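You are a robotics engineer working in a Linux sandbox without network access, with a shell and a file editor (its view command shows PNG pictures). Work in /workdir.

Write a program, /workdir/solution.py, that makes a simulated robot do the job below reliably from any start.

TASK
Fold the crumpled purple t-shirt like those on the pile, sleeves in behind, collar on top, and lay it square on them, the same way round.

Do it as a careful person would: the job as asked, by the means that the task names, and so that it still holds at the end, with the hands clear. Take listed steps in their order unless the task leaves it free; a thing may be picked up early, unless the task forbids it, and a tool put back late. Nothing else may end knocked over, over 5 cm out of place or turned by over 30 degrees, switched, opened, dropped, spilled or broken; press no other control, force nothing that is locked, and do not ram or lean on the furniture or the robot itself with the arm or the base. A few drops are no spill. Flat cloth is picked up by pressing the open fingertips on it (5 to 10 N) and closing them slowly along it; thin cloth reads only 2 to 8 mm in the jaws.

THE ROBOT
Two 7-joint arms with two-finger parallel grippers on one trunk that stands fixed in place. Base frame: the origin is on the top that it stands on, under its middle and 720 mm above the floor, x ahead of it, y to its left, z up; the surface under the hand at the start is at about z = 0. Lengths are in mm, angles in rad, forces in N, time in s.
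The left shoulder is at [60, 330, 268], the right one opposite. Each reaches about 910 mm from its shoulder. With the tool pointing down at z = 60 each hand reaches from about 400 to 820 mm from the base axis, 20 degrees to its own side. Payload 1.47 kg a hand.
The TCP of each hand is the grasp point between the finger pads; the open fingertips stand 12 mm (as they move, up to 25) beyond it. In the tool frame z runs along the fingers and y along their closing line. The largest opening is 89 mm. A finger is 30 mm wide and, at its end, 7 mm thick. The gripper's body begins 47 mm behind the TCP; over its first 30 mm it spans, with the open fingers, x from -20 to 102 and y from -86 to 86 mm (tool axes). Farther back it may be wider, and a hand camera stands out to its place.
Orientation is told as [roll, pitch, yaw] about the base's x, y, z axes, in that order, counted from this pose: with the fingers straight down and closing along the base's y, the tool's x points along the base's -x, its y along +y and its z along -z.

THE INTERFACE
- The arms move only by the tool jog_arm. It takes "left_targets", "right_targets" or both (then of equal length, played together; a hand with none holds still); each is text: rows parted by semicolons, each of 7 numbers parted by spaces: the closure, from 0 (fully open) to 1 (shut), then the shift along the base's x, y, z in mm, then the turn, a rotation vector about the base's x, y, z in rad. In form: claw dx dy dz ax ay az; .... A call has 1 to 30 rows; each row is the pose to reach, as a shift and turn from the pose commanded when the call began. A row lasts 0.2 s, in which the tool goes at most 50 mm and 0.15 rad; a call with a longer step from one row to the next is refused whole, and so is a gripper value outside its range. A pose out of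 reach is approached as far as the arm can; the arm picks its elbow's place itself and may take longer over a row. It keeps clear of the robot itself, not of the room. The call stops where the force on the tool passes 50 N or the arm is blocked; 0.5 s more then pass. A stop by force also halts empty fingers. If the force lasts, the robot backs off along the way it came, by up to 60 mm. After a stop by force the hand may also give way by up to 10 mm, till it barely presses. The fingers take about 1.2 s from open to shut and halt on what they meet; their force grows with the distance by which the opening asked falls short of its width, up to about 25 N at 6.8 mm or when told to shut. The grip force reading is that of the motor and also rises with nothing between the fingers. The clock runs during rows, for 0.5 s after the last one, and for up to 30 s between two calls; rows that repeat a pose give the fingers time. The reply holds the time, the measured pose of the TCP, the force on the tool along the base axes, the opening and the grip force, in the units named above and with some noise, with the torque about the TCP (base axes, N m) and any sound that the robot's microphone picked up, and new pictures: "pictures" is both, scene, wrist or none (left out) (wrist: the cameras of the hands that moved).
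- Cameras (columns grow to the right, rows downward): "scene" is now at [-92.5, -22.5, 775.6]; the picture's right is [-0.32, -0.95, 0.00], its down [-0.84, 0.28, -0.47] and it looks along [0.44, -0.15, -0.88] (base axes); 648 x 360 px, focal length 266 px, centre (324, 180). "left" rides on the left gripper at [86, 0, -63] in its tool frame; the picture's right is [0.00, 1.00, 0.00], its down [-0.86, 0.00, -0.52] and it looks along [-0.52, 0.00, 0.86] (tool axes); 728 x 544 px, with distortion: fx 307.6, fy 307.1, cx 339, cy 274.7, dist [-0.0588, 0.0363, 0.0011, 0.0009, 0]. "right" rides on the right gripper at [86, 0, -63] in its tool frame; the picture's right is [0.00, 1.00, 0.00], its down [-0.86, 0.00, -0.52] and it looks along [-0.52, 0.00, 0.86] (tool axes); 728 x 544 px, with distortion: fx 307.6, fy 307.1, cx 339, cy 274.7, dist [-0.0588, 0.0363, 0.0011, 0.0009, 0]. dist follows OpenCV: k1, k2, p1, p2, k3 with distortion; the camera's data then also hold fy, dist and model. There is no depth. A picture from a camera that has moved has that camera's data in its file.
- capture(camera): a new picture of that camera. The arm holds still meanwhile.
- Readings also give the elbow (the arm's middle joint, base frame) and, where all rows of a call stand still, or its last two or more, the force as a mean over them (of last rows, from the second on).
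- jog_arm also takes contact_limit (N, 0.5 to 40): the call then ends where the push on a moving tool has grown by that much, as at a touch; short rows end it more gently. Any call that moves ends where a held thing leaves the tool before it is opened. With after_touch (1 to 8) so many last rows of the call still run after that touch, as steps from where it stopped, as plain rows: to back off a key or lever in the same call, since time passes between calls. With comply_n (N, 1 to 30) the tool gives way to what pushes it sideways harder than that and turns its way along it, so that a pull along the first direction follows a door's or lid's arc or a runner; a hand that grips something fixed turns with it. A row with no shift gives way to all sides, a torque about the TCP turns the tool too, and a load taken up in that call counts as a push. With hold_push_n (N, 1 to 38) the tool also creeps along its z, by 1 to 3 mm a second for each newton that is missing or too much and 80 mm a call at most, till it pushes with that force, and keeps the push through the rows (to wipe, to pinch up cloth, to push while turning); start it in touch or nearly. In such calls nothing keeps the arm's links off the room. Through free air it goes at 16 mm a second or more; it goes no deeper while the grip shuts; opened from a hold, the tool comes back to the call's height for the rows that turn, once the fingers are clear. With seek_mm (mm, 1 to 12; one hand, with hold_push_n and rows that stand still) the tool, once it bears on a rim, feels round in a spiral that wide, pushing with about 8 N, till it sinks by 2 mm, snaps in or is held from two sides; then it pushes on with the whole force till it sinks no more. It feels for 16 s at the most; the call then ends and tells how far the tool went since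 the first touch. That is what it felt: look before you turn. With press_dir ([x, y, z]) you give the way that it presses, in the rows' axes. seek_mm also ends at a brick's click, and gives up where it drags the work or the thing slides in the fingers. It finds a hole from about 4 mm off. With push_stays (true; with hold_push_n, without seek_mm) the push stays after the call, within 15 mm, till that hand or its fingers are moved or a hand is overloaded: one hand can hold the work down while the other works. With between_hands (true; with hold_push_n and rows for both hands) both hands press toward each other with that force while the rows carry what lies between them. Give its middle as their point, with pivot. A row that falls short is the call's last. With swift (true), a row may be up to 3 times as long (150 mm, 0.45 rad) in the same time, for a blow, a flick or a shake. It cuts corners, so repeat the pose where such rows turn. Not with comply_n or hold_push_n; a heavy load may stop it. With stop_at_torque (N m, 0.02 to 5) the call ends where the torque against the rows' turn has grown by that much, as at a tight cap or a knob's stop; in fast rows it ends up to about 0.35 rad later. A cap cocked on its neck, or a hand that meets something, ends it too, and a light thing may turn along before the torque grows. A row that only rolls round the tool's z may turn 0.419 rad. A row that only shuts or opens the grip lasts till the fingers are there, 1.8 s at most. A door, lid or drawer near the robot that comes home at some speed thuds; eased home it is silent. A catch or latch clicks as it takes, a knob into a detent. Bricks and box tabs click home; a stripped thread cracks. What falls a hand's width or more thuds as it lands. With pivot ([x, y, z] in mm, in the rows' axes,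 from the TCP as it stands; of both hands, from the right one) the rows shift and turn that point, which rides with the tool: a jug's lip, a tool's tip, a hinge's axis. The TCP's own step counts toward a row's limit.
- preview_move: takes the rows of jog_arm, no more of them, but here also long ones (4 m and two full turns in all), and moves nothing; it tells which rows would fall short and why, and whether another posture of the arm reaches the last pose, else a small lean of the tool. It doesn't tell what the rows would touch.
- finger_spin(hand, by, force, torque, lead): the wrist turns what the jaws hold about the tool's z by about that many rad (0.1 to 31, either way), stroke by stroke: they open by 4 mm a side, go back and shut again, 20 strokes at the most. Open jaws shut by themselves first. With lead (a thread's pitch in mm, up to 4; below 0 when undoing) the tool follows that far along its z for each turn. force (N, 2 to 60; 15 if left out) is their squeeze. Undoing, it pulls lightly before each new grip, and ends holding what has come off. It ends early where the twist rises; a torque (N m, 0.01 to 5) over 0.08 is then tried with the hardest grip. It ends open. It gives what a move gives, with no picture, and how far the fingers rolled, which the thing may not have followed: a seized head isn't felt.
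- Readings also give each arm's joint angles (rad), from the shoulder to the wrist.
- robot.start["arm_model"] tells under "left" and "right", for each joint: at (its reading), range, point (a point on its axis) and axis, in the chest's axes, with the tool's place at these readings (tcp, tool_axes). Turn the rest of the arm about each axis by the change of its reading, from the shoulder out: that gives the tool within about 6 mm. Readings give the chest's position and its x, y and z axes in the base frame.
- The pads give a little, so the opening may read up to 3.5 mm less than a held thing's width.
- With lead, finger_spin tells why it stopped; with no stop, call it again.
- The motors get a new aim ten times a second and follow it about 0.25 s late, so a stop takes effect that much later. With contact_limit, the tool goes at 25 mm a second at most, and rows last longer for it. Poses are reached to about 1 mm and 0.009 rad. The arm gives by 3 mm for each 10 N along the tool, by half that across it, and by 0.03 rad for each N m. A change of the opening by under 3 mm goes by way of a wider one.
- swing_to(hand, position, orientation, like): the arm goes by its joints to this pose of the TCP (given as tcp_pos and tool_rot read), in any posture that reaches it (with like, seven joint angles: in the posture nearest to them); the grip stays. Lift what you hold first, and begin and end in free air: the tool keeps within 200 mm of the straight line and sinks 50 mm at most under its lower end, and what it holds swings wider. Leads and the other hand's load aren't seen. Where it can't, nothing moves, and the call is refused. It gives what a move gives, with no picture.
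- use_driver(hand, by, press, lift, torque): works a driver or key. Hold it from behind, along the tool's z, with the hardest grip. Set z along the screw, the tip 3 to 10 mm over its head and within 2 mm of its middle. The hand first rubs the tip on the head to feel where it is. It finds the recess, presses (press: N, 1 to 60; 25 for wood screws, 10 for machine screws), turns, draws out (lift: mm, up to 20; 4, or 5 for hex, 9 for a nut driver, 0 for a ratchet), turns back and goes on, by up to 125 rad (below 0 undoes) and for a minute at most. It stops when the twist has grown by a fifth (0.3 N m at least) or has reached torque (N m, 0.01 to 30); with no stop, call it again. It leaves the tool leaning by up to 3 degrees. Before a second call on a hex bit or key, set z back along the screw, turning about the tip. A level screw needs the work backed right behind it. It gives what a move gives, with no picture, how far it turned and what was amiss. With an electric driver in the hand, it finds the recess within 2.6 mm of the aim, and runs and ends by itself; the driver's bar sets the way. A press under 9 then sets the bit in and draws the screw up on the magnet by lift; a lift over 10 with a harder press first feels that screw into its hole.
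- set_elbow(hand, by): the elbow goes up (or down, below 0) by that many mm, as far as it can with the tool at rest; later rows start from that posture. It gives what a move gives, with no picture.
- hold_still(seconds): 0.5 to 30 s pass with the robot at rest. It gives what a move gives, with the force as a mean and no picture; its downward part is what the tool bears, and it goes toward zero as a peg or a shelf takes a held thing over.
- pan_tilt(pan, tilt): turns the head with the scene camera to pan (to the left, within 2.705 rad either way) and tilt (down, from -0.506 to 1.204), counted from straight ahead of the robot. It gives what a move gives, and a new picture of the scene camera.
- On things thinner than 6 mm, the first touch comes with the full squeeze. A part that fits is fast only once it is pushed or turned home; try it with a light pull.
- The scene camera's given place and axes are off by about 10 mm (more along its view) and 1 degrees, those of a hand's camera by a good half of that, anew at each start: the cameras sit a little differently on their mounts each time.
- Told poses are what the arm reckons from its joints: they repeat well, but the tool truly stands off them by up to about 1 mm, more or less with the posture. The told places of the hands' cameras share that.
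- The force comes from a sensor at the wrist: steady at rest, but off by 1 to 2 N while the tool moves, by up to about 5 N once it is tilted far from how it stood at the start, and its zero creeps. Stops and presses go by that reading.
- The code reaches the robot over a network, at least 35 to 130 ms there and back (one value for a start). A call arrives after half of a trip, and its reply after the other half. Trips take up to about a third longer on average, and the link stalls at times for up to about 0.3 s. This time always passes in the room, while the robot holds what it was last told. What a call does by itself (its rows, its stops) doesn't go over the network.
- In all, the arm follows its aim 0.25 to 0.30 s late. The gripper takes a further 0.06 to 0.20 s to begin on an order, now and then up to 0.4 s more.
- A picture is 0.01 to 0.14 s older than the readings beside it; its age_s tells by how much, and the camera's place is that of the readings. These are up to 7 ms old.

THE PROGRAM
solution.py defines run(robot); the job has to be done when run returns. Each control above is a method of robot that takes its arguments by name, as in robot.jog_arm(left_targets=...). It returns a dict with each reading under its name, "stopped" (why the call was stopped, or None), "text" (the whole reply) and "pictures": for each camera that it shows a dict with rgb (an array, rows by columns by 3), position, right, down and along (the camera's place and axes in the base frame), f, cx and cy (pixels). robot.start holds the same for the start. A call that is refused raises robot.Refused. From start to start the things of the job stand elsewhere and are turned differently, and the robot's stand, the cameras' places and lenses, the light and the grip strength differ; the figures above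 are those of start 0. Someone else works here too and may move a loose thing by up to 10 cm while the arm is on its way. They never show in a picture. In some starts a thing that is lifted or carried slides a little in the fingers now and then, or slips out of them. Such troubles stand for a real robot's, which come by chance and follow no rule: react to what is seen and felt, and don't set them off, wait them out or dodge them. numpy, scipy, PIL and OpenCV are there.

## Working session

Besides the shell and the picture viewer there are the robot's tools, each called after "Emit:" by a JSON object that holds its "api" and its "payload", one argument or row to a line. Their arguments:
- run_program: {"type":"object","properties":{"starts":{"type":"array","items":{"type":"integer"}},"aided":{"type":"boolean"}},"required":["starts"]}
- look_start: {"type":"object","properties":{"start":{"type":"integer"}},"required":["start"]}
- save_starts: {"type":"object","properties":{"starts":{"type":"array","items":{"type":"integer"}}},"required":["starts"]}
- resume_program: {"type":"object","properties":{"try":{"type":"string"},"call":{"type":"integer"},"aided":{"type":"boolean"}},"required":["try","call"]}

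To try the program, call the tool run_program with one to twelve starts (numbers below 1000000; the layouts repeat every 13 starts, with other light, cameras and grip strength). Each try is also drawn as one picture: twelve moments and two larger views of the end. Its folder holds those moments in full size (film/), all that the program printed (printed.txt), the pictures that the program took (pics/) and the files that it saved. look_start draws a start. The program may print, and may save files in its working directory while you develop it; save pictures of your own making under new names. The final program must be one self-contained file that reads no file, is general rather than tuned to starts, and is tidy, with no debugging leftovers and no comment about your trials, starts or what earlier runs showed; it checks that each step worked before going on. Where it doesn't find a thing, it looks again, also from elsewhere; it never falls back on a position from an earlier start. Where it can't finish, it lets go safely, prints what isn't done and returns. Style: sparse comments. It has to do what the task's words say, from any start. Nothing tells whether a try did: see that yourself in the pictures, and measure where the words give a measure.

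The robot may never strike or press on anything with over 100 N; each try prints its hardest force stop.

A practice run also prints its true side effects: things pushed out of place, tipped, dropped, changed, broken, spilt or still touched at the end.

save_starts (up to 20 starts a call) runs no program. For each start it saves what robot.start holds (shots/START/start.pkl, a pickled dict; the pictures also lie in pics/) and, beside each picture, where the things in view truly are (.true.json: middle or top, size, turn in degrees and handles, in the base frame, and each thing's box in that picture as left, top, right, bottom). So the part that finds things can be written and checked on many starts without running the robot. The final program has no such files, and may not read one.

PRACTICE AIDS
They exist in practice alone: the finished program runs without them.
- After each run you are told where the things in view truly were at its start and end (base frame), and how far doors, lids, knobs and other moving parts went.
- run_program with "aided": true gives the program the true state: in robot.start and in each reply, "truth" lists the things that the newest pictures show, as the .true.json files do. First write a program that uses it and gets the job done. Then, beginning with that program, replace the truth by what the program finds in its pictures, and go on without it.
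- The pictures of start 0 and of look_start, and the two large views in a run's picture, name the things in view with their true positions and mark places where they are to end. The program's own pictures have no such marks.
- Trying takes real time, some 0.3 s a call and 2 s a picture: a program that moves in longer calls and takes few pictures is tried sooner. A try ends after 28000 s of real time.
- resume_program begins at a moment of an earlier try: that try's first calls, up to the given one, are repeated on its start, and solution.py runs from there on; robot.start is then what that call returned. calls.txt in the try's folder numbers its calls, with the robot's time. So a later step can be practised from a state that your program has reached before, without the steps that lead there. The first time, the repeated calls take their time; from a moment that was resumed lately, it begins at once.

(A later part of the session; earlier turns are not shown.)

View /workdir/v/a.png

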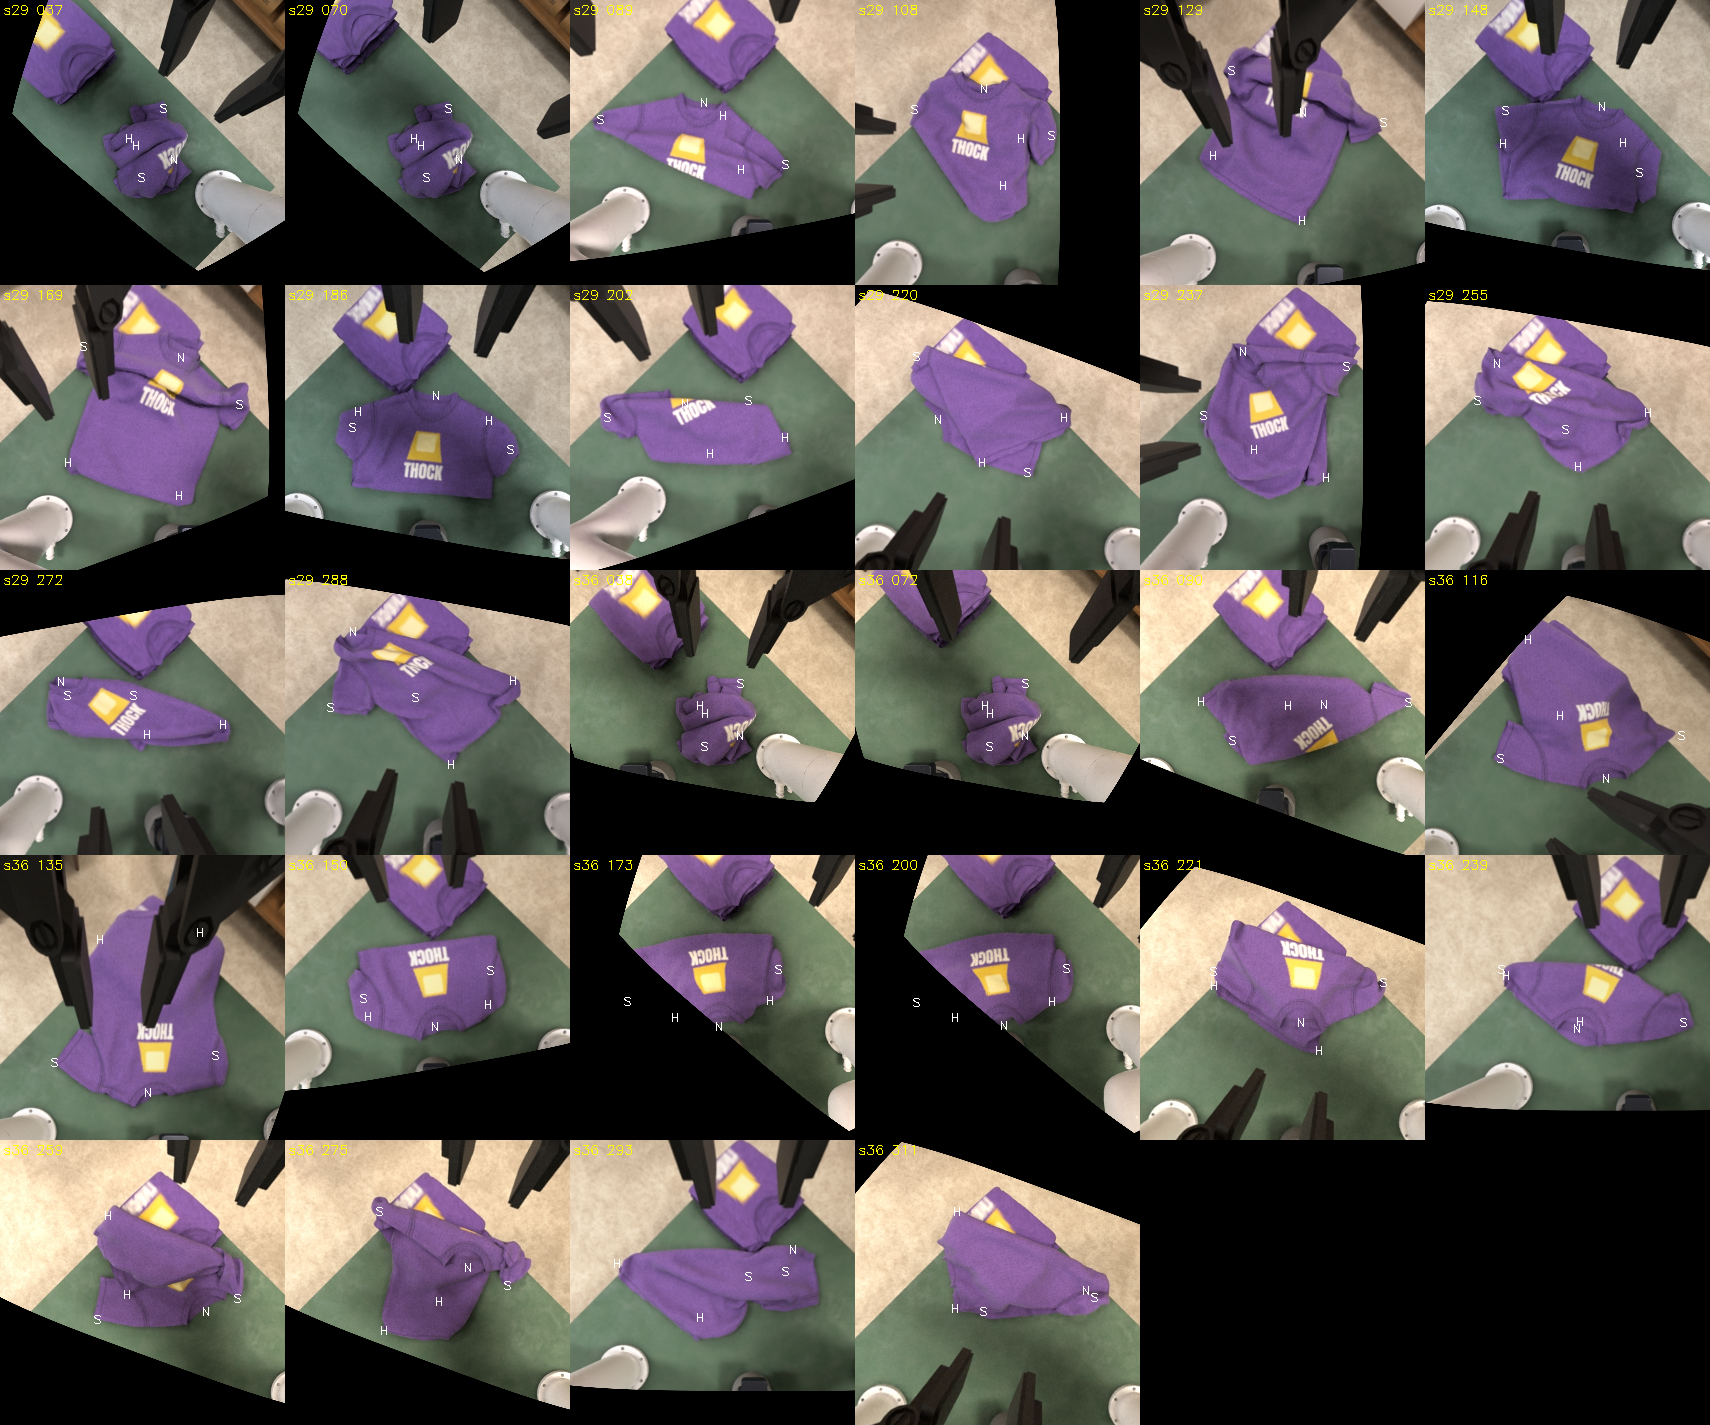

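```bash
cd /workdir && wc -l src/*.py && cat src/a_arm.py
```

```text
  289 src/a_arm.py
  369 src/b_see.py
  211 src/c_plan.py
  491 src/d_job.py
   33 src/p1.py
   72 src/z_dbg.py
 1465 total
"""Spreads a crumpled t-shirt, folds it in half, then folds its sides under while laying it on the pile."""
import itertools

import cv2
import numpy as np
from scipy.optimize import least_squares
from scipy.spatial.transform import Rotation

HANDS = ('left', 'right')
LEFT, RIGHT = 0, 1
BOTH = (LEFT, RIGHT)
SIDES = np.array([1.0, -1.0])
SHOULDERS = np.array([[60.0, 330, 268], [60, -330, 268]])
TIP, WRIST, WRIST_OFFSET, UPPER_ARM, FOREARM = 25, 272, 76, 297.7, 351.2
RADII = np.array([65, 65, 60, 70, 55, 55, 60, 50, 48, 40, 40, 32, 25])

# A hand's state: fingertip x, y, z, the bearing of its camera, and the lean (x, y) of its fingers.
ASIDE = np.array([[340, y, 330, 0, 0, 0] for y in (430, -430)], float)


class Failed(Exception):
    pass


def dot(a, b):
    return np.einsum('...i,...i', a, b)


def norm(a):
    return np.sqrt(dot(a, a))


def unit(a):
    return a / np.maximum(norm(a), 1e-9)[..., None]


def perp(a):
    return a[..., ::-1] * [-1, 1]


def heading(angle):
    return np.stack([np.cos(angle), np.sin(angle)], -1)


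def bearing(a):
    return np.arctan2(a[..., 1], a[..., 0])


def wrap(angle):
    return (angle + np.pi) % (2 * np.pi) - np.pi


def join(*parts):
    """Stacks arrays side by side along their last axis, broadcasting the others."""
    parts = [np.atleast_1d(p) for p in parts]
    shape = np.broadcast_shapes(*(p.shape[:-1] for p in parts))
    return np.concatenate([np.broadcast_to(p, shape + p.shape[-1:]) for p in parts], -1, dtype=float)


def column(a):
    return np.asarray(a)[..., None]


def excess(value, easy, limit):
    """0 up to easy, 1 at the limit."""
    return np.maximum((value - easy) / (limit - easy), 0) ** 2


def turn_about(axis, a, b):
    return np.arctan2(dot(np.cross(a, b), axis), dot(a, b))


class Arm:
    """Elbow-up postures of one arm for an array of states; the fingers lean further where the reach needs it."""

    def __init__(self, hand, state):
        tip, lean = state[..., :3], state[..., 4:]
        shoulder = SHOULDERS[hand]
        out = unit((tip - shoulder)[..., :2])
        for i in range(7):
            angle = column(norm(lean))
            z = join(lean * np.sinc(angle / np.pi), -np.cos(angle))
            wrist = tip - shoulder - WRIST * z
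            u = join(-z[..., 2:] * out, column(dot(z[..., :2], out)))
            radius = dot(wrist[..., :2], out)
            if i < 6:
                more = np.maximum(norm(wrist - WRIST_OFFSET * u) - 585, 0) - np.maximum(220 - radius, 0)
                lean = lean + out * column(np.clip(more / 260, -0.3, 0.3))
        for _ in range(3):
            joint = wrist - WRIST_OFFSET * u
            reach, radial = norm(joint), unit(joint[..., :2])
            pitch = np.arctan2(norm(joint[..., :2]), joint[..., 2])
            upper, fore = (np.arccos(np.clip((a * a + reach ** 2 - b * b) / (2 * a * reach), -1, 1))
                           for a, b in ((UPPER_ARM, FOREARM), (FOREARM, UPPER_ARM)))
            upper, fore = pitch - upper, pitch + fore + 0.2225
            f = join(radial * column(np.sin(fore)), column(np.cos(fore)))
            u = unit(f - z * column(dot(f, z)))
        x = join(heading(state[..., 3]), 0)
        x = x - column(dot(x, z) / (1 - z[..., 2])) * (z - [0, 0, 1])
        y = np.cross(z, x)
        twist = turn_about(f, join(perp(radial), 0), np.cross(f, z))
        bend, roll = np.arccos(np.clip(dot(f, z), -1, 1)), turn_about(z, u, x)
        sign = -SIDES[hand]
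        self.joints = np.stack([sign * bearing(radial), upper - 0.1773, 0 * bend, fore - upper + 0.1773,
                                sign * twist, bend, sign * roll], -1)
        self.tcp, self.axes, self.extra_lean = tip - TIP * z, np.stack([x, y, z], -1), lean - state[..., 4:]
        elbow = UPPER_ARM * join(radial * column(np.sin(upper)), column(np.cos(upper)))
        self.balls = shoulder + np.stack(
            [0 * z - [0, 0, 150], 0 * z, elbow / 2, elbow, joint - 235 * f, joint - 120 * f, joint, wrist + 30 * z,
             wrist + 110 * z, wrist + 165 * z + 35 * y, wrist + 165 * z - 35 * y, wrist + 175 * z + 75 * x,
             wrist + 240 * z], -2)
        pole = (norm(self.balls[..., 3:, :2]) - RADII[3:]).min(-1) - 55
        self.strain = (excess(reach, 590, 635) + excess(radius, 215, 175) + excess(np.abs(roll), 2.4, 2.9)
                       + excess(bend, 0.55, 0.2) + excess(np.abs(twist), 1.2, 2.2) + 2 * excess(pole, 45, 5)
                       + excess(norm(self.extra_lean), 0, 2.0) + excess(norm((tip - shoulder)[..., :2]), 200, 155)
                       + excess(self.joints[..., 0], 1.2, 1.55))


def clash(left, right):
    gaps = [(norm(right.balls - left.balls[..., i:i + 1, :]) - RADII).min(-1) - r for i, r in enumerate(RADII)]
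    return excess(np.min(gaps, 0), 55, 8)


def axis_of(left, right):
    """Bearing from the right hand to the left, on the branch where the arms don't cross."""
    return wrap(bearing(left - right) - np.pi / 2) + np.pi / 2


def two(left, right, z, cameras):
    """States of both hands; cameras are counted from the line between them, and each leans away from the other arm."""
    axis, span, tips, states = axis_of(left, right), norm(left - right), (left, right), []
    inward = sum(np.cos(c) * side < -0.5 for c, side in zip(cameras, SIDES))
    apart = column(np.clip((240 + 40 * inward - span) / 450, 0, 0.3)) * heading(axis)
    for h, side in enumerate(SIDES):
        arm, own = (tips[i] - SHOULDERS[1 - h, :2] for i in (1 - h, h))
        aside = side * perp(unit(arm))
        dodge = (np.clip((190 - dot(own, aside)) / 400, 0, 0.3) * np.clip((norm(arm) - dot(own, unit(arm))) / 100, 0, 1)
                 * np.clip((z - 60) / 100, 0, 1))
        states.append(join(tips[h], column(z), column(axis + cameras[h]), -side * apart - column(dodge) * aside))
    return np.stack(states, -2)


def one(hand, at, z, camera, lean=(0, 0)):
    """States with one hand at work and the other aside."""
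    state = join(at, column(z), column(camera), lean)
    return np.stack([state if h == hand else np.broadcast_to(ASIDE[h], state.shape) for h in BOTH], -2)


def blend(a, b, t, hands):
    """States on the way from a to b; two hands turn together about their middle."""
    state = a + (b - a) * np.reshape(t, (-1,) + (1,) * max(a.ndim, b.ndim))
    if len(hands) == 2:
        ends = [(k[..., LEFT, :2], k[..., RIGHT, :2]) for k in np.broadcast_arrays(a, b)]
        axis, span = (np.multiply.outer(t, q - p) + p
                      for p, q in ([axis_of(*e) for e in ends], [norm(e[0] - e[1]) for e in ends]))
        half = column(span / 2) * heading(axis)
        state[..., :2] = state[..., :2].mean(-2, keepdims=True) + half[..., None, :] * SIDES[:, None]
    return state


def effort(hands, keys, relief=None, pinch=True):
    """How hard it is to pass through these states; above about 1 a limit is near."""
    keys = np.broadcast_arrays(*keys)
    path = [keys[0][None]]
    for a, b in zip(keys, keys[1:]):
        path.append(blend(a, b, np.linspace(0, 1, 4 if np.abs(a - b).max() > 330 else 2)[1:], hands))
    path = np.concatenate(path)
    arms = [Arm(h, path[..., h, :] if h in hands else path[..., h, :].reshape(-1, 6)[0]) for h in BOTH]
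    cost = clash(*arms)
    if len(hands) == 2:
        cost += excess(np.abs(axis_of(path[..., LEFT, :2], path[..., RIGHT, :2]) - np.pi / 2), 1.3, 1.9)
    for h in hands:
        arm, state = arms[h], path[..., h, :]
        cost += arm.strain + (state[..., 2] < 75) * excess(norm(arm.extra_lean), 0.1, 0.75)
        cost[1:] += 9 * (np.abs(np.diff(arm.joints[..., 6], axis=0)) > np.pi)
        if relief:
            body = arm.balls[..., 9:12, :]
            cost += excess((body[..., 2] - RADII[9:12] - relief(body)).min(-1), 18, -2)
            cost += excess(state[..., 2] - relief(state), -10, -35)
        if pinch:
            cost[0] += excess(np.abs(arm.axes[0, ..., 2, 1]), 0.03, 0.3)
    return cost.max(0) + 0.3 * cost.mean(0)


def swing_path(hand, a, b, n):
    """States from a to b, round the arm's own base."""
    def polar(s):
        d = s[:2] - SHOULDERS[hand, :2]
        return np.array([norm(d), bearing(d), s[2], wrap(s[3] - bearing(d)), s[4], s[5]])
    p = np.linspace(polar(a), polar(b), n + 1)
    return join(SHOULDERS[hand, :2] + p[:, :1] * heading(p[:, 1]), p[:, 2:3], p[:, 3:4] + p[:, 1:2], p[:, 4:])


class Body:
    """Moves the arms and keeps their newest readings."""
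    DOWN = np.diag([-1.0, 1, -1])

    def __init__(self, robot):
        self.robot, self.now = robot, robot.start
        self.claws = [float(np.clip(1 - self.read(h, 'finger_gap') / 89, 0, 1)) for h in BOTH]

    def read(self, hand, name):
        return np.asarray(self.now[f'{HANDS[hand]}_{name}'], float)

    def call(self, name, **arguments):
        try:
            reply = getattr(self.robot, name)(**arguments)
        except self.robot.Refused as refusal:
            raise Failed(f'{name} was refused: {refusal}')
        if 'left_tcp_pos' in reply:
            self.now = reply
        return reply

    def axes(self, hand):
        return Rotation.from_euler('xyz', self.read(hand, 'tool_rot')).as_matrix() @ self.DOWN

    def state(self):
        rows = []
        for h in BOTH:
            x, _, z = self.axes(h).T
            level = x + x[2] / (1 - z[2]) * (z - [0, 0, 1])
            rows.append([*(self.read(h, 'tcp_pos') + TIP * z), bearing(level),
                         *(unit(z[:2]) * np.arccos(np.clip(-z[2], -1, 1)))])
        return np.array(rows)

    def swing(self, hand, state):
        arm = Arm(hand, state)
        orientation = Rotation.from_matrix(arm.axes @ self.DOWN).as_euler('xyz')
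        try:
            reply = self.call('swing_to', hand=HANDS[hand], position=arm.tcp.tolist(),
                              orientation=orientation.tolist(), like=np.clip(arm.joints, -3, 3).tolist())
        except Failed:
            reply = self.glide((hand,), [np.array([state, state])], step=45)
        if reply['stopped']:
            raise Failed(f'a swing was stopped: {reply["stopped"]}')

    def travel(self, goal, detour=True):
        """Takes the empty hands to the goal through free air, one after the other."""
        now = self.state()
        left, right = (Arm(h, swing_path(h, now[h], goal[h], 10)[1:]) for h in BOTH)
        risks = [max(clash(left, Arm(RIGHT, r[RIGHT])).max(), clash(Arm(LEFT, l[LEFT]), right).max())
                 for l, r in ((goal, now), (now, goal))]
        if min(risks) > 0.6 and detour:
            self.travel(ASIDE, False)
            return self.travel(goal, False)
        for h in BOTH if risks[0] <= risks[1] else BOTH[::-1]:
            way = norm(goal[h, :3] - now[h, :3]) + 270 * norm(goal[h, 4:] - now[h, 4:])
            if way > 8 or abs(wrap(goal[h, 3] - now[h, 3])) > 0.05:
                for state in swing_path(h, now[h], goal[h], int(way / 330) + 1)[1:]:
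                    self.swing(h, state)

    def jog(self, hands, rows, **options):
        """Plays rows of (closure, tcp, axes) for each hand."""
        base = {h: (self.read(h, 'tcp_pos'), self.axes(h)) for h in hands}
        for first in range(0, len(rows[hands[0]]), 30):
            targets = {}
            for h in hands:
                part, (p0, r0) = rows[h][first:first + 30], base[h]
                targets[f'{HANDS[h]}_targets'] = ';'.join(
                    ' '.join(f'{v:.4f}' for v in (c, *(p - p0), *Rotation.from_matrix(r @ r0.T).as_rotvec()))
                    for c, p, r in part)
                self.claws[h], base[h] = part[-1][0], part[-1][1:]
            reply = self.call('jog_arm', **targets, **options)
            if reply['stopped']:
                raise Failed(f'a move was stopped: {reply["stopped"]}')
            if 'hold_push_n' not in options and any(norm(self.read(h, 'tcp_pos') - base[h][0]) > 20 for h in hands):
                raise Failed('a move fell short')
        return reply

    def glide(self, hands, keys, claw=None, step=32, rest=0, **options):
        """Moves the hands together through the given states."""
        last, rows = self.state(), {h: [] for h in hands}
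        last[:, 3] = keys[0][:, 3] + wrap(last[:, 3] - keys[0][:, 3])
        for key in keys:
            t = np.linspace(0, 1, 41)
            arms = [Arm(h, blend(last, key, t, hands)[:, h]) for h in hands]
            pace = np.max([np.maximum(norm(np.diff(a.tcp, axis=0)) / step,
                                      norm(np.diff(a.axes, axis=0).reshape(-1, 9)) / 0.16) for a in arms], 0)
            done = np.r_[0, np.cumsum(pace + 1e-6)]
            t = np.interp(np.linspace(0, done[-1], int(done[-1]) + 2)[1:], done, t)
            for h in hands:
                arm = Arm(h, blend(last, key, t, hands)[:, h])
                rows[h] += [(self.claws[h] if claw is None else claw, p, r) for p, r in zip(arm.tcp, arm.axes)]
            last = key
        return self.jog(hands, {h: rows[h] + rows[h][-1:] * rest for h in hands}, **options)

    def grip(self, hands, closures, **options):
        return self.jog(hands, {h: [(c, self.read(h, 'tcp_pos'), self.axes(h)) for c in closures] for h in hands},
                        **options)
```

```bash
cd /workdir && cat src/b_see.py
```

```text
RES, X0, Y0, NX, NY = 2.0, -200.0, -800.0, 600, 850
OTHER, PURPLE, GREEN, YELLOW, PALE, DARK = range(1, 7)
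GRID = (np.dstack(np.meshgrid(np.arange(NX), np.arange(NY), indexing='ij')) * RES + [X0, Y0]).astype(np.float32)

# The shirt's pattern: s runs across it, l toward the collar, from the middle of the neck points.
COLLAR = np.array([(8, -17), (22, -15), (34, -13), (45, -9), (51, -6), (56, -3), (62, -8), (68, -13), (78, -18)])
SHOULDER = np.array([(95, -25), (112, -33), (130, -40), (145, -46)])
SLEEVE = np.array([(170, -58), (200, -77), (228, -100), (255, -120), (243, -150), (228, -180)])
HALF_WIDTH, LENGTH, KEYCAP, LETTERS, WAIST = 174, 467, -143, -202, -237
PILE_HALF, PILE_TOP = np.array([106.0, 119]), 41


class Pose:
    """A shirt's place on the table, or an array of places."""

    def __init__(self, at, angle):
        self.at, self.angle = np.asarray(at, float), angle
        self.l = heading(angle)
        self.s = -perp(self.l)

    def __call__(self, s, l):
        return self.at + column(s) * self.s + column(l) * self.l

    def reversed(self):
        return Pose(self.at, self.angle + np.pi)

    def local(self, points):
        return (points - self.at) @ np.stack([self.s, self.l], 1)

    def shifted(self, s, l):
        return Pose(self(s, l), self.angle)


def project(pic, points):
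    d = points - np.asarray(pic['position'], np.float32)
    x, y, z = (d @ np.asarray(pic[k], np.float32) for k in ('right', 'down', 'along'))
    x, y = x / np.maximum(z, 1), y / np.maximum(z, 1)
    k1, k2, p1, p2, _ = pic.get('dist', [0] * 5)
    r2 = np.minimum(x * x + y * y, 9)
    q = 1 + k1 * r2 + k2 * r2 * r2
    u = pic['f'] * (x * q + 2 * p1 * x * y + p2 * (r2 + 2 * x * x)) + pic['cx']
    v = pic.get('fy', pic['f']) * (y * q + p1 * (r2 + 2 * y * y) + 2 * p2 * x * y) + pic['cy']
    return np.where(column(z > 1), np.stack([u, v], -1), -1e4).astype(np.float32)


def colours(pic):
    rgb = cv2.GaussianBlur(pic['rgb'], (0, 0), 0.8).astype(np.float32) + 6
    a, b = np.log(rgb[..., 0] / rgb[..., 1]), np.log(rgb[..., 2] / rgb[..., 1])
    out = np.full(a.shape, OTHER, np.uint8)
    out[rgb.max(2) < 75] = DARK
    out[rgb.min(2) > 130] = PALE
    out[(b < -0.2) & (a > -0.03) & (a < -0.4 * b) & (rgb[..., 0] > 140)] = YELLOW
    out[(a < -0.04) & (b < -0.02) & (a + b < -0.15) | (a < -0.14) & (b < 0.08)] = GREEN
    out[(a > 0.06) & (b > 0.18)] = PURPLE
    return out


def remounted(pic, error):
    """The picture with its camera turned (rad) and shifted (mm) along its own axes."""
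    axes = np.array([pic['right'], pic['down'], pic['along']]).T
    right, down, along = (axes @ Rotation.from_rotvec(error[:3]).as_matrix()).T
    return dict(pic, right=right, down=down, along=along, position=pic['position'] + axes @ error[3:])


def features(pic):
    """Distinct spots of a picture: their rays in the camera's axes and their descriptors."""
    spots, descriptors = cv2.SIFT_create(2000, contrastThreshold=0.01).detectAndCompute(
        cv2.cvtColor(pic['rgb'], cv2.COLOR_RGB2GRAY), None)
    lens = np.array([[pic['f'], 0, pic['cx']], [0, pic['fy'], pic['cy']], [0, 0, 1]])
    flat = cv2.undistortPoints(np.array([[spot.pt] for spot in spots]), lens, np.array(pic['dist'], float))
    return unit(join(flat[:, 0], 1)), descriptors


def misfit(pics, rays):
    """The angles by which the rays of matched spots in two pictures fail to meet."""
    u, v = (r @ [p['right'], p['down'], p['along']] for p, r in zip(pics, rays))
    base = np.subtract(pics[0]['position'], pics[1]['position'])
    return np.cross(u, v) @ base / (np.hypot(norm(np.cross(u, base)), norm(np.cross(v, base))) + 1e-6)


def mount_errors(shots):
    """How each hand camera really sits on its mount, from (hand, picture) pairs of a still scene."""
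    found, pairs = [features(pic) for _, pic in shots], []
    for i, j in itertools.combinations(range(len(shots)), 2):
        matches = cv2.BFMatcher().knnMatch(found[i][1], found[j][1], k=2)
        m, n = np.array([(a.queryIdx, a.trainIdx) for a, b in matches if a.distance < 0.7 * b.distance],
                        int).reshape(-1, 2).T
        rays = np.array([found[i][0][m], found[j][0][n]])
        rays = rays[:, (np.abs(misfit((shots[i][1], shots[j][1]), rays)) < 0.08) & (norm(rays[0] - rays[1]) > 0.05)]
        if rays.shape[1] > 10:
            pairs.append((i, j, rays[:, ::rays.shape[1] // 80 + 1]))
    usual = np.array([0.01, 0.01, 0.01, 4, 4, 10])

    def residuals(x, noise):
        pics = [remounted(pic, x.reshape(2, 6)[hand] * usual) for hand, pic in shots]
        r = np.concatenate([[0]] + [misfit((pics[i], pics[j]), rays) for i, j, rays in pairs]) / noise
        return np.r_[np.sign(r) * np.sqrt(np.log1p(r * r)), x]

    x = np.zeros(12)
    for noise in (0.012, 0.005, 0.002):
        x = least_squares(residuals, x, args=(noise,), max_nfev=15).x
    return x.reshape(2, 6) * usual


def morph(mask, operation, mm):
    size = 2 * int(mm / RES) + 1
    kernel = cv2.getStructuringElement(cv2.MORPH_ELLIPSE, (size, size))
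    return cv2.morphologyEx(mask.astype(np.uint8), operation, kernel) > 0


def depth_in(mask):
    """Distance to the mask's edge, negative outside."""
    inside, outside = (cv2.distanceTransform(m.astype(np.uint8), cv2.DIST_L2, 5) for m in (mask, ~mask))
    return RES * np.clip(inside - outside, -NY, NY)


def pieces(mask, least):
    """Connected parts of at least that area, the largest first."""
    _, labels, stats, _ = cv2.connectedComponentsWithStats(mask.astype(np.uint8))
    return [labels == i for i in np.argsort(-stats[:, 4]) if i and stats[i, 4] * RES ** 2 > least]


def sample(field, points):
    i = np.clip(np.rint((points[..., 0] - X0) / RES).astype(int), 0, NX - 1)
    j = np.clip(np.rint((points[..., 1] - Y0) / RES).astype(int), 0, NY - 1)
    return field[i, j]


def hull_mask(points):
    mask = np.zeros((NX, NY), np.uint8)
    corners = np.rint((points - [X0, Y0]) / RES).astype(np.int32)[:, ::-1]
    return cv2.fillConvexPoly(mask, cv2.convexHull(np.ascontiguousarray(corners)), 1) > 0


def box(pose, half):
    return pose(half[0] * np.array([1, 1, -1, -1]), half[1] * np.array([1, -1, -1, 1]))


def patch(levels, widths):
    """Points (s, l) that cover a figure with these half widths at these rising values of l."""
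    l = np.linspace(levels[0], levels[-1], 7)
    return np.outer(np.interp(l, levels, widths), np.linspace(-1, 1, 7)).reshape(-1, 1), np.repeat(l, 7)[:, None]


class View:
    """The colours of some pictures as seen from above, laid out on the level z; later ones fill gaps in the first."""

    def __init__(self, pics, z):
        self.z, self.eyes = z, [np.asarray(pic['position']) for pic in pics]
        self.kind, self.blind = np.zeros((NX, NY), np.uint8), np.ones((NX, NY), bool)
        for pic in pics:
            uv = project(pic, np.dstack([GRID, np.full((NX, NY), z, np.float32)]))
            kind = cv2.remap(colours(pic), uv, None, cv2.INTER_NEAREST)
            seen = ~morph((kind == 0) | morph(kind == DARK, cv2.MORPH_OPEN, 6), cv2.MORPH_DILATE, 4)
            self.kind, self.blind = np.where(self.blind & seen, kind, self.kind), self.blind & ~seen
        self.cloth = morph(self.kind == PURPLE, cv2.MORPH_OPEN, 2)
        printed = morph((self.kind == YELLOW) | (self.kind == PALE), cv2.MORPH_CLOSE, 8)
        for part in pieces(self.cloth, 3000):
            self.cloth |= printed & hull_mask(GRID[part])
        self.cloth = morph(self.cloth, cv2.MORPH_CLOSE, 6)
        self.yellow = morph(morph(self.cloth & (self.kind == YELLOW), cv2.MORPH_OPEN, 2), cv2.MORPH_CLOSE, 30)
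        self.white = self.cloth & (self.kind != PURPLE) & ~morph(self.yellow, cv2.MORPH_DILATE, 4)

    def single_out(self, pile, table):
        """Keeps only the shirt, and blanks what the pile covers and what lies beyond the table."""
        foot = box(pile, PILE_HALF + 14)
        tops = [eye[:2] + (foot - eye[:2]) * (eye[2] - self.z) / (eye[2] - PILE_TOP) for eye in self.eyes]
        covered = hull_mask(np.vstack([foot, *tops]))
        inside = depth_in(table)
        parts = pieces(morph(self.cloth & (inside > np.where(self.kind == PURPLE, -80, 10)), cv2.MORPH_OPEN, 2), 6000)
        shirt = max(parts, key=lambda part: (part & ~covered).sum(), default=covered) & ~covered
        self.cloth = np.any([shirt & False] + pieces(shirt, 2000), 0)
        self.cuts = pieces(morph(self.cloth, cv2.MORPH_DILATE, 8) & self.blind & table & ~covered, 160)
        self.blind = self.blind | covered | ~(table | self.cloth)
        self.depth = depth_in(self.cloth)
        return self

    def field(self):
        return np.where(self.cloth, 1, np.where(self.blind, 0, -1)).astype(np.float32)

    def words(self):
        """The poses of the whole words on the cloth; the keycap lies toward the collar."""
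        poses = []
        for part in pieces(morph(morph(self.white, cv2.MORPH_OPEN, 2), cv2.MORPH_CLOSE, 8), 2000):
            centre, size, angle = cv2.minAreaRect(GRID[part])
            for turn in range(4):
                pose = Pose(centre, np.radians(angle + 90 * turn))
                if (24 < size[turn % 2] < 62 and 80 < size[1 - turn % 2] < 160
                        and sample(self.yellow, pose(*patch((32, 46), (28, 28)))).mean() > 0.5):
                    poses.append(pose)
        return poses

    def keycaps(self):
        """The poses of the whole keycaps on the cloth; their lettering lies away from the collar."""
        poses, white = [], GRID[self.white]
        for key in (GRID[part].mean(0) for part in pieces(self.yellow, 3500)):
            letters = white[np.abs(norm(white - key) - 70) < 30]
            if len(letters) > 50:
                poses.append(Pose(key, bearing(key - letters.mean(0))))
        return poses


def outline(*parts):
    """Points, outward normals and weights along the right half's polylines and their mirror images."""
    rows = []
    for line, weight in parts:
        for a, b in zip(np.array(line[:-1], float), np.array(line[1:], float)):
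            n = int(norm(b - a) / 12) + 1
            rows += [[*(a + (b - a) * (i + 0.5) / n), *perp(unit(b - a)), weight] for i in range(n)]
    return np.vstack([rows, np.array(rows) * [-1, 1, -1, 1, 1]])


def match(field, shape, guess, span, turn, slack):
    """The pose near the guess at which the shape lies best on the edges of the field, and how well."""
    pose = guess
    for step, slack, span, turn in ((8.0, 10, span, turn), (2.0, slack, 10, 0.07)):
        soft = cv2.GaussianBlur(field, (0, 0), 0.6 * slack / RES + 0.5)
        shifts = np.arange(-span, span + 0.1, step)
        places = pose.at + np.stack(np.meshgrid(shifts, shifts), -1).reshape(-1, 1, 2)
        best = -9
        for angle in pose.angle + np.arange(-turn, turn + 1e-6, step / 150):
            inside, outside = (Pose((0, 0), angle)(*(shape[:, :2] + k * (slack + 2) * shape[:, 2:4]).T) for k in (-1, 1))
            score = (sample(soft, places + inside) - sample(soft, places + outside)) @ shape[:, 4] / shape[:, 4].sum() / 2
            if score.max() > best:
                best, found = score.max(), Pose(places[score.argmax(), 0], angle)
        pose = found
    return pose, best


def edge_line(points, half):
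    """Slope, height and roughness of the line that bounds the points (s, l) from above, over s within half."""
    across = np.linspace(-half, half, 15)
    tops = np.array([points[np.abs(points[:, 0] - s) < 4, 1].max(initial=-999) for s in across])
    slope = np.median((tops[7:] - tops[:8]) / half)
    height = np.median(tops - slope * across)
    return slope, height, np.sort(np.abs(tops - slope * across - height))[-3]


def find_pile(view):
    """The pile's pose and the quality of the fit: a rectangle about a keycap."""
    shape = outline(([(0, 109), (75, 106)], 1), ([(103, 80), (97, -85)], 1), ([(70, -111), (0, -114)], 1))
    fits = [match(view.field(), shape, key.shifted(0, 28), 24, 0.3, 5) for key in view.keycaps()]
    return max(fits, key=lambda fit: fit[1], default=(None, 0))


def uncovered(view, points):
    """The share of these points at which no cloth lies."""
    return ((sample(view.depth, points) < -4) & ~sample(view.blind, points)).mean(0)


def astray(view, points, cap, unseen):
    """How far these points are from the cloth's outline."""
    return np.where(sample(view.blind, points), unseen, np.minimum(np.abs(sample(view.depth, points)), cap))


def chords(view, least, most, step):
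    """The middles and lengths of all lines from one point of the cloth's outline to another, within these lengths."""
    contours = cv2.findContours(view.cloth.T.astype(np.uint8), cv2.RETR_EXTERNAL, cv2.CHAIN_APPROX_NONE)[0]
    points = np.vstack(contours)[::step, 0] * RES + [X0, Y0]
    spans = norm(points[:, None] - points)
    a, b = (points[i] for i in np.nonzero((spans > least) & (spans < most)))
    return Pose((a + b) / 2, bearing(perp(a - b))), norm(a - b)


def cheapest(poses, costs, limit):
    if not len(costs) or costs.min() > limit:
        return None
    return Pose(poses.at[costs.argmin()], poses.angle[costs.argmin()])


def find_shoulders(view):
    """The pose of a shirt whose collar and shoulders lie open, unless it is folded in half; or None."""
    poses = chords(view, 100, 122, 2)[0].shifted(0, 3)
    collar, shoulder, sleeve = (
        np.array([astray(view, poses(k * line[:, :1], line[:, 1:]), cap, unseen) for k in SIDES])
        for line, cap, unseen in ((COLLAR, 15, 7), (SHOULDER, 40, 12), (SLEEVE, 30, 15)))
    peaks = [[-0.5, 1, -0.5] @ sample(view.depth, poses(k * column([32, 56, 80]), -8)) for k in SIDES]
    costs = (np.sqrt((collar ** 2).mean((0, 1))) - 0.2 * np.min(peaks, 0, initial=11)
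             + [0.15, 0.05] @ np.sort(shoulder.mean(1), 0) + 0.04 * sleeve.mean(1).min(0)
             + 10 * uncovered(view, poses(*patch((-150, -75), (120, 120)))))
    pose = cheapest(poses, costs, 5)
    return pose if pose and uncovered(view, pose([-80, 0, 80], -285)) < 1 else None


def find_hem(view):
    """The pose of a shirt whose lower half lies open, or None."""
    poses, spans = chords(view, 295, 366, 4)
    across, hull = column(np.linspace(-0.9, 0.9, 11)), cv2.convexHull(GRID[view.cloth])
    hem = astray(view, poses(across * spans / 2, 8 * across ** 2 - 8), 30, 14).mean(0)
    sides = [astray(view, poses(k * spans / 2, column(np.linspace(20, 160, 6))), 30, 18).mean(0) for k in SIDES]
    beyond = np.max([dot(hull - poses(k * spans / 2, 0), unit(k * poses.s - poses.l)).max(0) for k in (1, 0, -1)], 0)
    costs = (hem + [0.35, 0.15] @ np.sort(sides, 0) + np.abs(spans - 340) / 15 + np.maximum(beyond - 15, 0) / 3
             + 30 * uncovered(view, poses(*patch((25, 280), (135, 135)))))
    pose = cheapest(poses, costs, 12)
    return pose and pose.shifted(0, LENGTH - 6)


def find_face(view):
    """The pose of a shirt that lies face up and open about the waist, and the s of its two sides there, or None."""
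    sides = outline(([(HALF_WIDTH, WAIST - LETTERS), (HALF_WIDTH, WAIST - LETTERS - 130)], 1))
    for word in view.words():
        fit, quality = match(view.field(), sides, word, 8, 0.14, 5)
        pose = Pose(word.at, fit.angle if quality > 0.5 else word.angle).shifted(0, -LETTERS)
        s, l = pose.local(GRID[view.cloth]).T
        band = s[(np.abs(l - WAIST + 15) < 10) & (np.abs(s) < 240)]
        edges = np.array([band.min(initial=0), band.max(initial=0)])
        print('face', quality, edges, uncovered(view, pose(*patch((-360, -130), (130, 130)))))
        if (np.abs(edges) > HALF_WIDTH - 28).all() and not uncovered(view, pose(*patch((-360, -130), (130, 130)))):
            return pose, np.clip(edges, -HALF_WIDTH, HALF_WIDTH)
    return None


def find_half(view):
    """The pose of a shirt that lies neatly folded in half, face up, and the l of its fold and of its top, or None."""
    points = GRID[view.cloth]
    for key in (key for key in view.keycaps() if sample(view.cloth, key.at)):
        for _ in range(2):
            slope, depth, rough = edge_line(key.reversed().local(points), 140)
            key = Pose(key.at, key.angle + np.arctan(slope))
        pose, fold = key.shifted(0, -KEYCAP), KEYCAP - depth
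        s, l = pose.local(points).T
        top, band = l[np.abs(s) < 110].max(), s[np.abs(l - fold - 25) < 8]
        print('half', fold, top, rough, band.min(initial=0), band.max(initial=0), s.min(), s.max())
        if (rough < 9 and 228 < top - fold < 267 and -20 < top < 20 and min(s.max(), -s.min()) > HALF_WIDTH + 12
                and min(band.max(initial=0), -band.min(initial=0)) > HALF_WIDTH - 25):
            return pose, fold, top
    return None


def find_packet(view, pile):
    """The cloth on and about the pile, and the pose of the rectangle round it."""
    parts = [part for part in pieces(view.cloth, 20000) if sample(part, box(pile, PILE_HALF / 2)).any()]
    if not parts:
        raise Failed('the pile was not seen')
    centre, _, angle = cv2.minAreaRect(GRID[parts[0]])
    return parts[0], Pose(centre, pile.angle + wrap(4 * (np.radians(angle) - pile.angle)) / 4)


def untidiness(view, points, pile):
    """How far the cloth is from lying square on the pile, keycap in the middle; up to 1 is neat."""
    edges = []
    for turn in range(4):
        side = Pose(pile.at, pile.angle + turn * np.pi / 2)
        local = side.local(points)
        slope, height, _ = edge_line(local, 80)
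        half = PILE_HALF[1 - turn % 2] + 2
        edges.append((abs(local[:, 1].max() - half) / 24, abs(slope) / 0.17,
                      (local[:, 1] - slope * local[:, 0] - height).max() / (15 if turn else 24)))
    keys = [max(norm(pile.local(key.at) - [0, -20]) / 22, abs(wrap(key.angle - pile.angle)) / 0.2)
            for key in view.keycaps()]
    print('inspect', pile.local(points).min(0), pile.local(points).max(0), np.round(edges, 2).tolist(), keys)
    return max(np.max(edges), min(keys, default=9))


def loose_ends(cloth, firm):
    """Places to pinch near the outline, if possible on firm ground; the thinnest and most outlying come first."""
    points, spots = GRID[cloth], GRID[cloth & firm if (cloth & firm).any() else cloth]
    ranked, ends = [], []
    for corner in cv2.convexHull(points)[:, 0]:
        distances = norm(spots - corner)
        bulk = (norm(points - corner) < 45).sum() * RES ** 2 / 25
        ranked.append((bulk - norm(corner - points.mean(0)) + 2 * distances.min(),
                       spots[distances < max(34, distances.min() + 12)].mean(0).astype(float)))
    for _, spot in sorted(ranked, key=lambda entry: entry[0]):
        if all(norm(spot - other) > 60 for other in ends):
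            ends.append(spot)
    return ends
```

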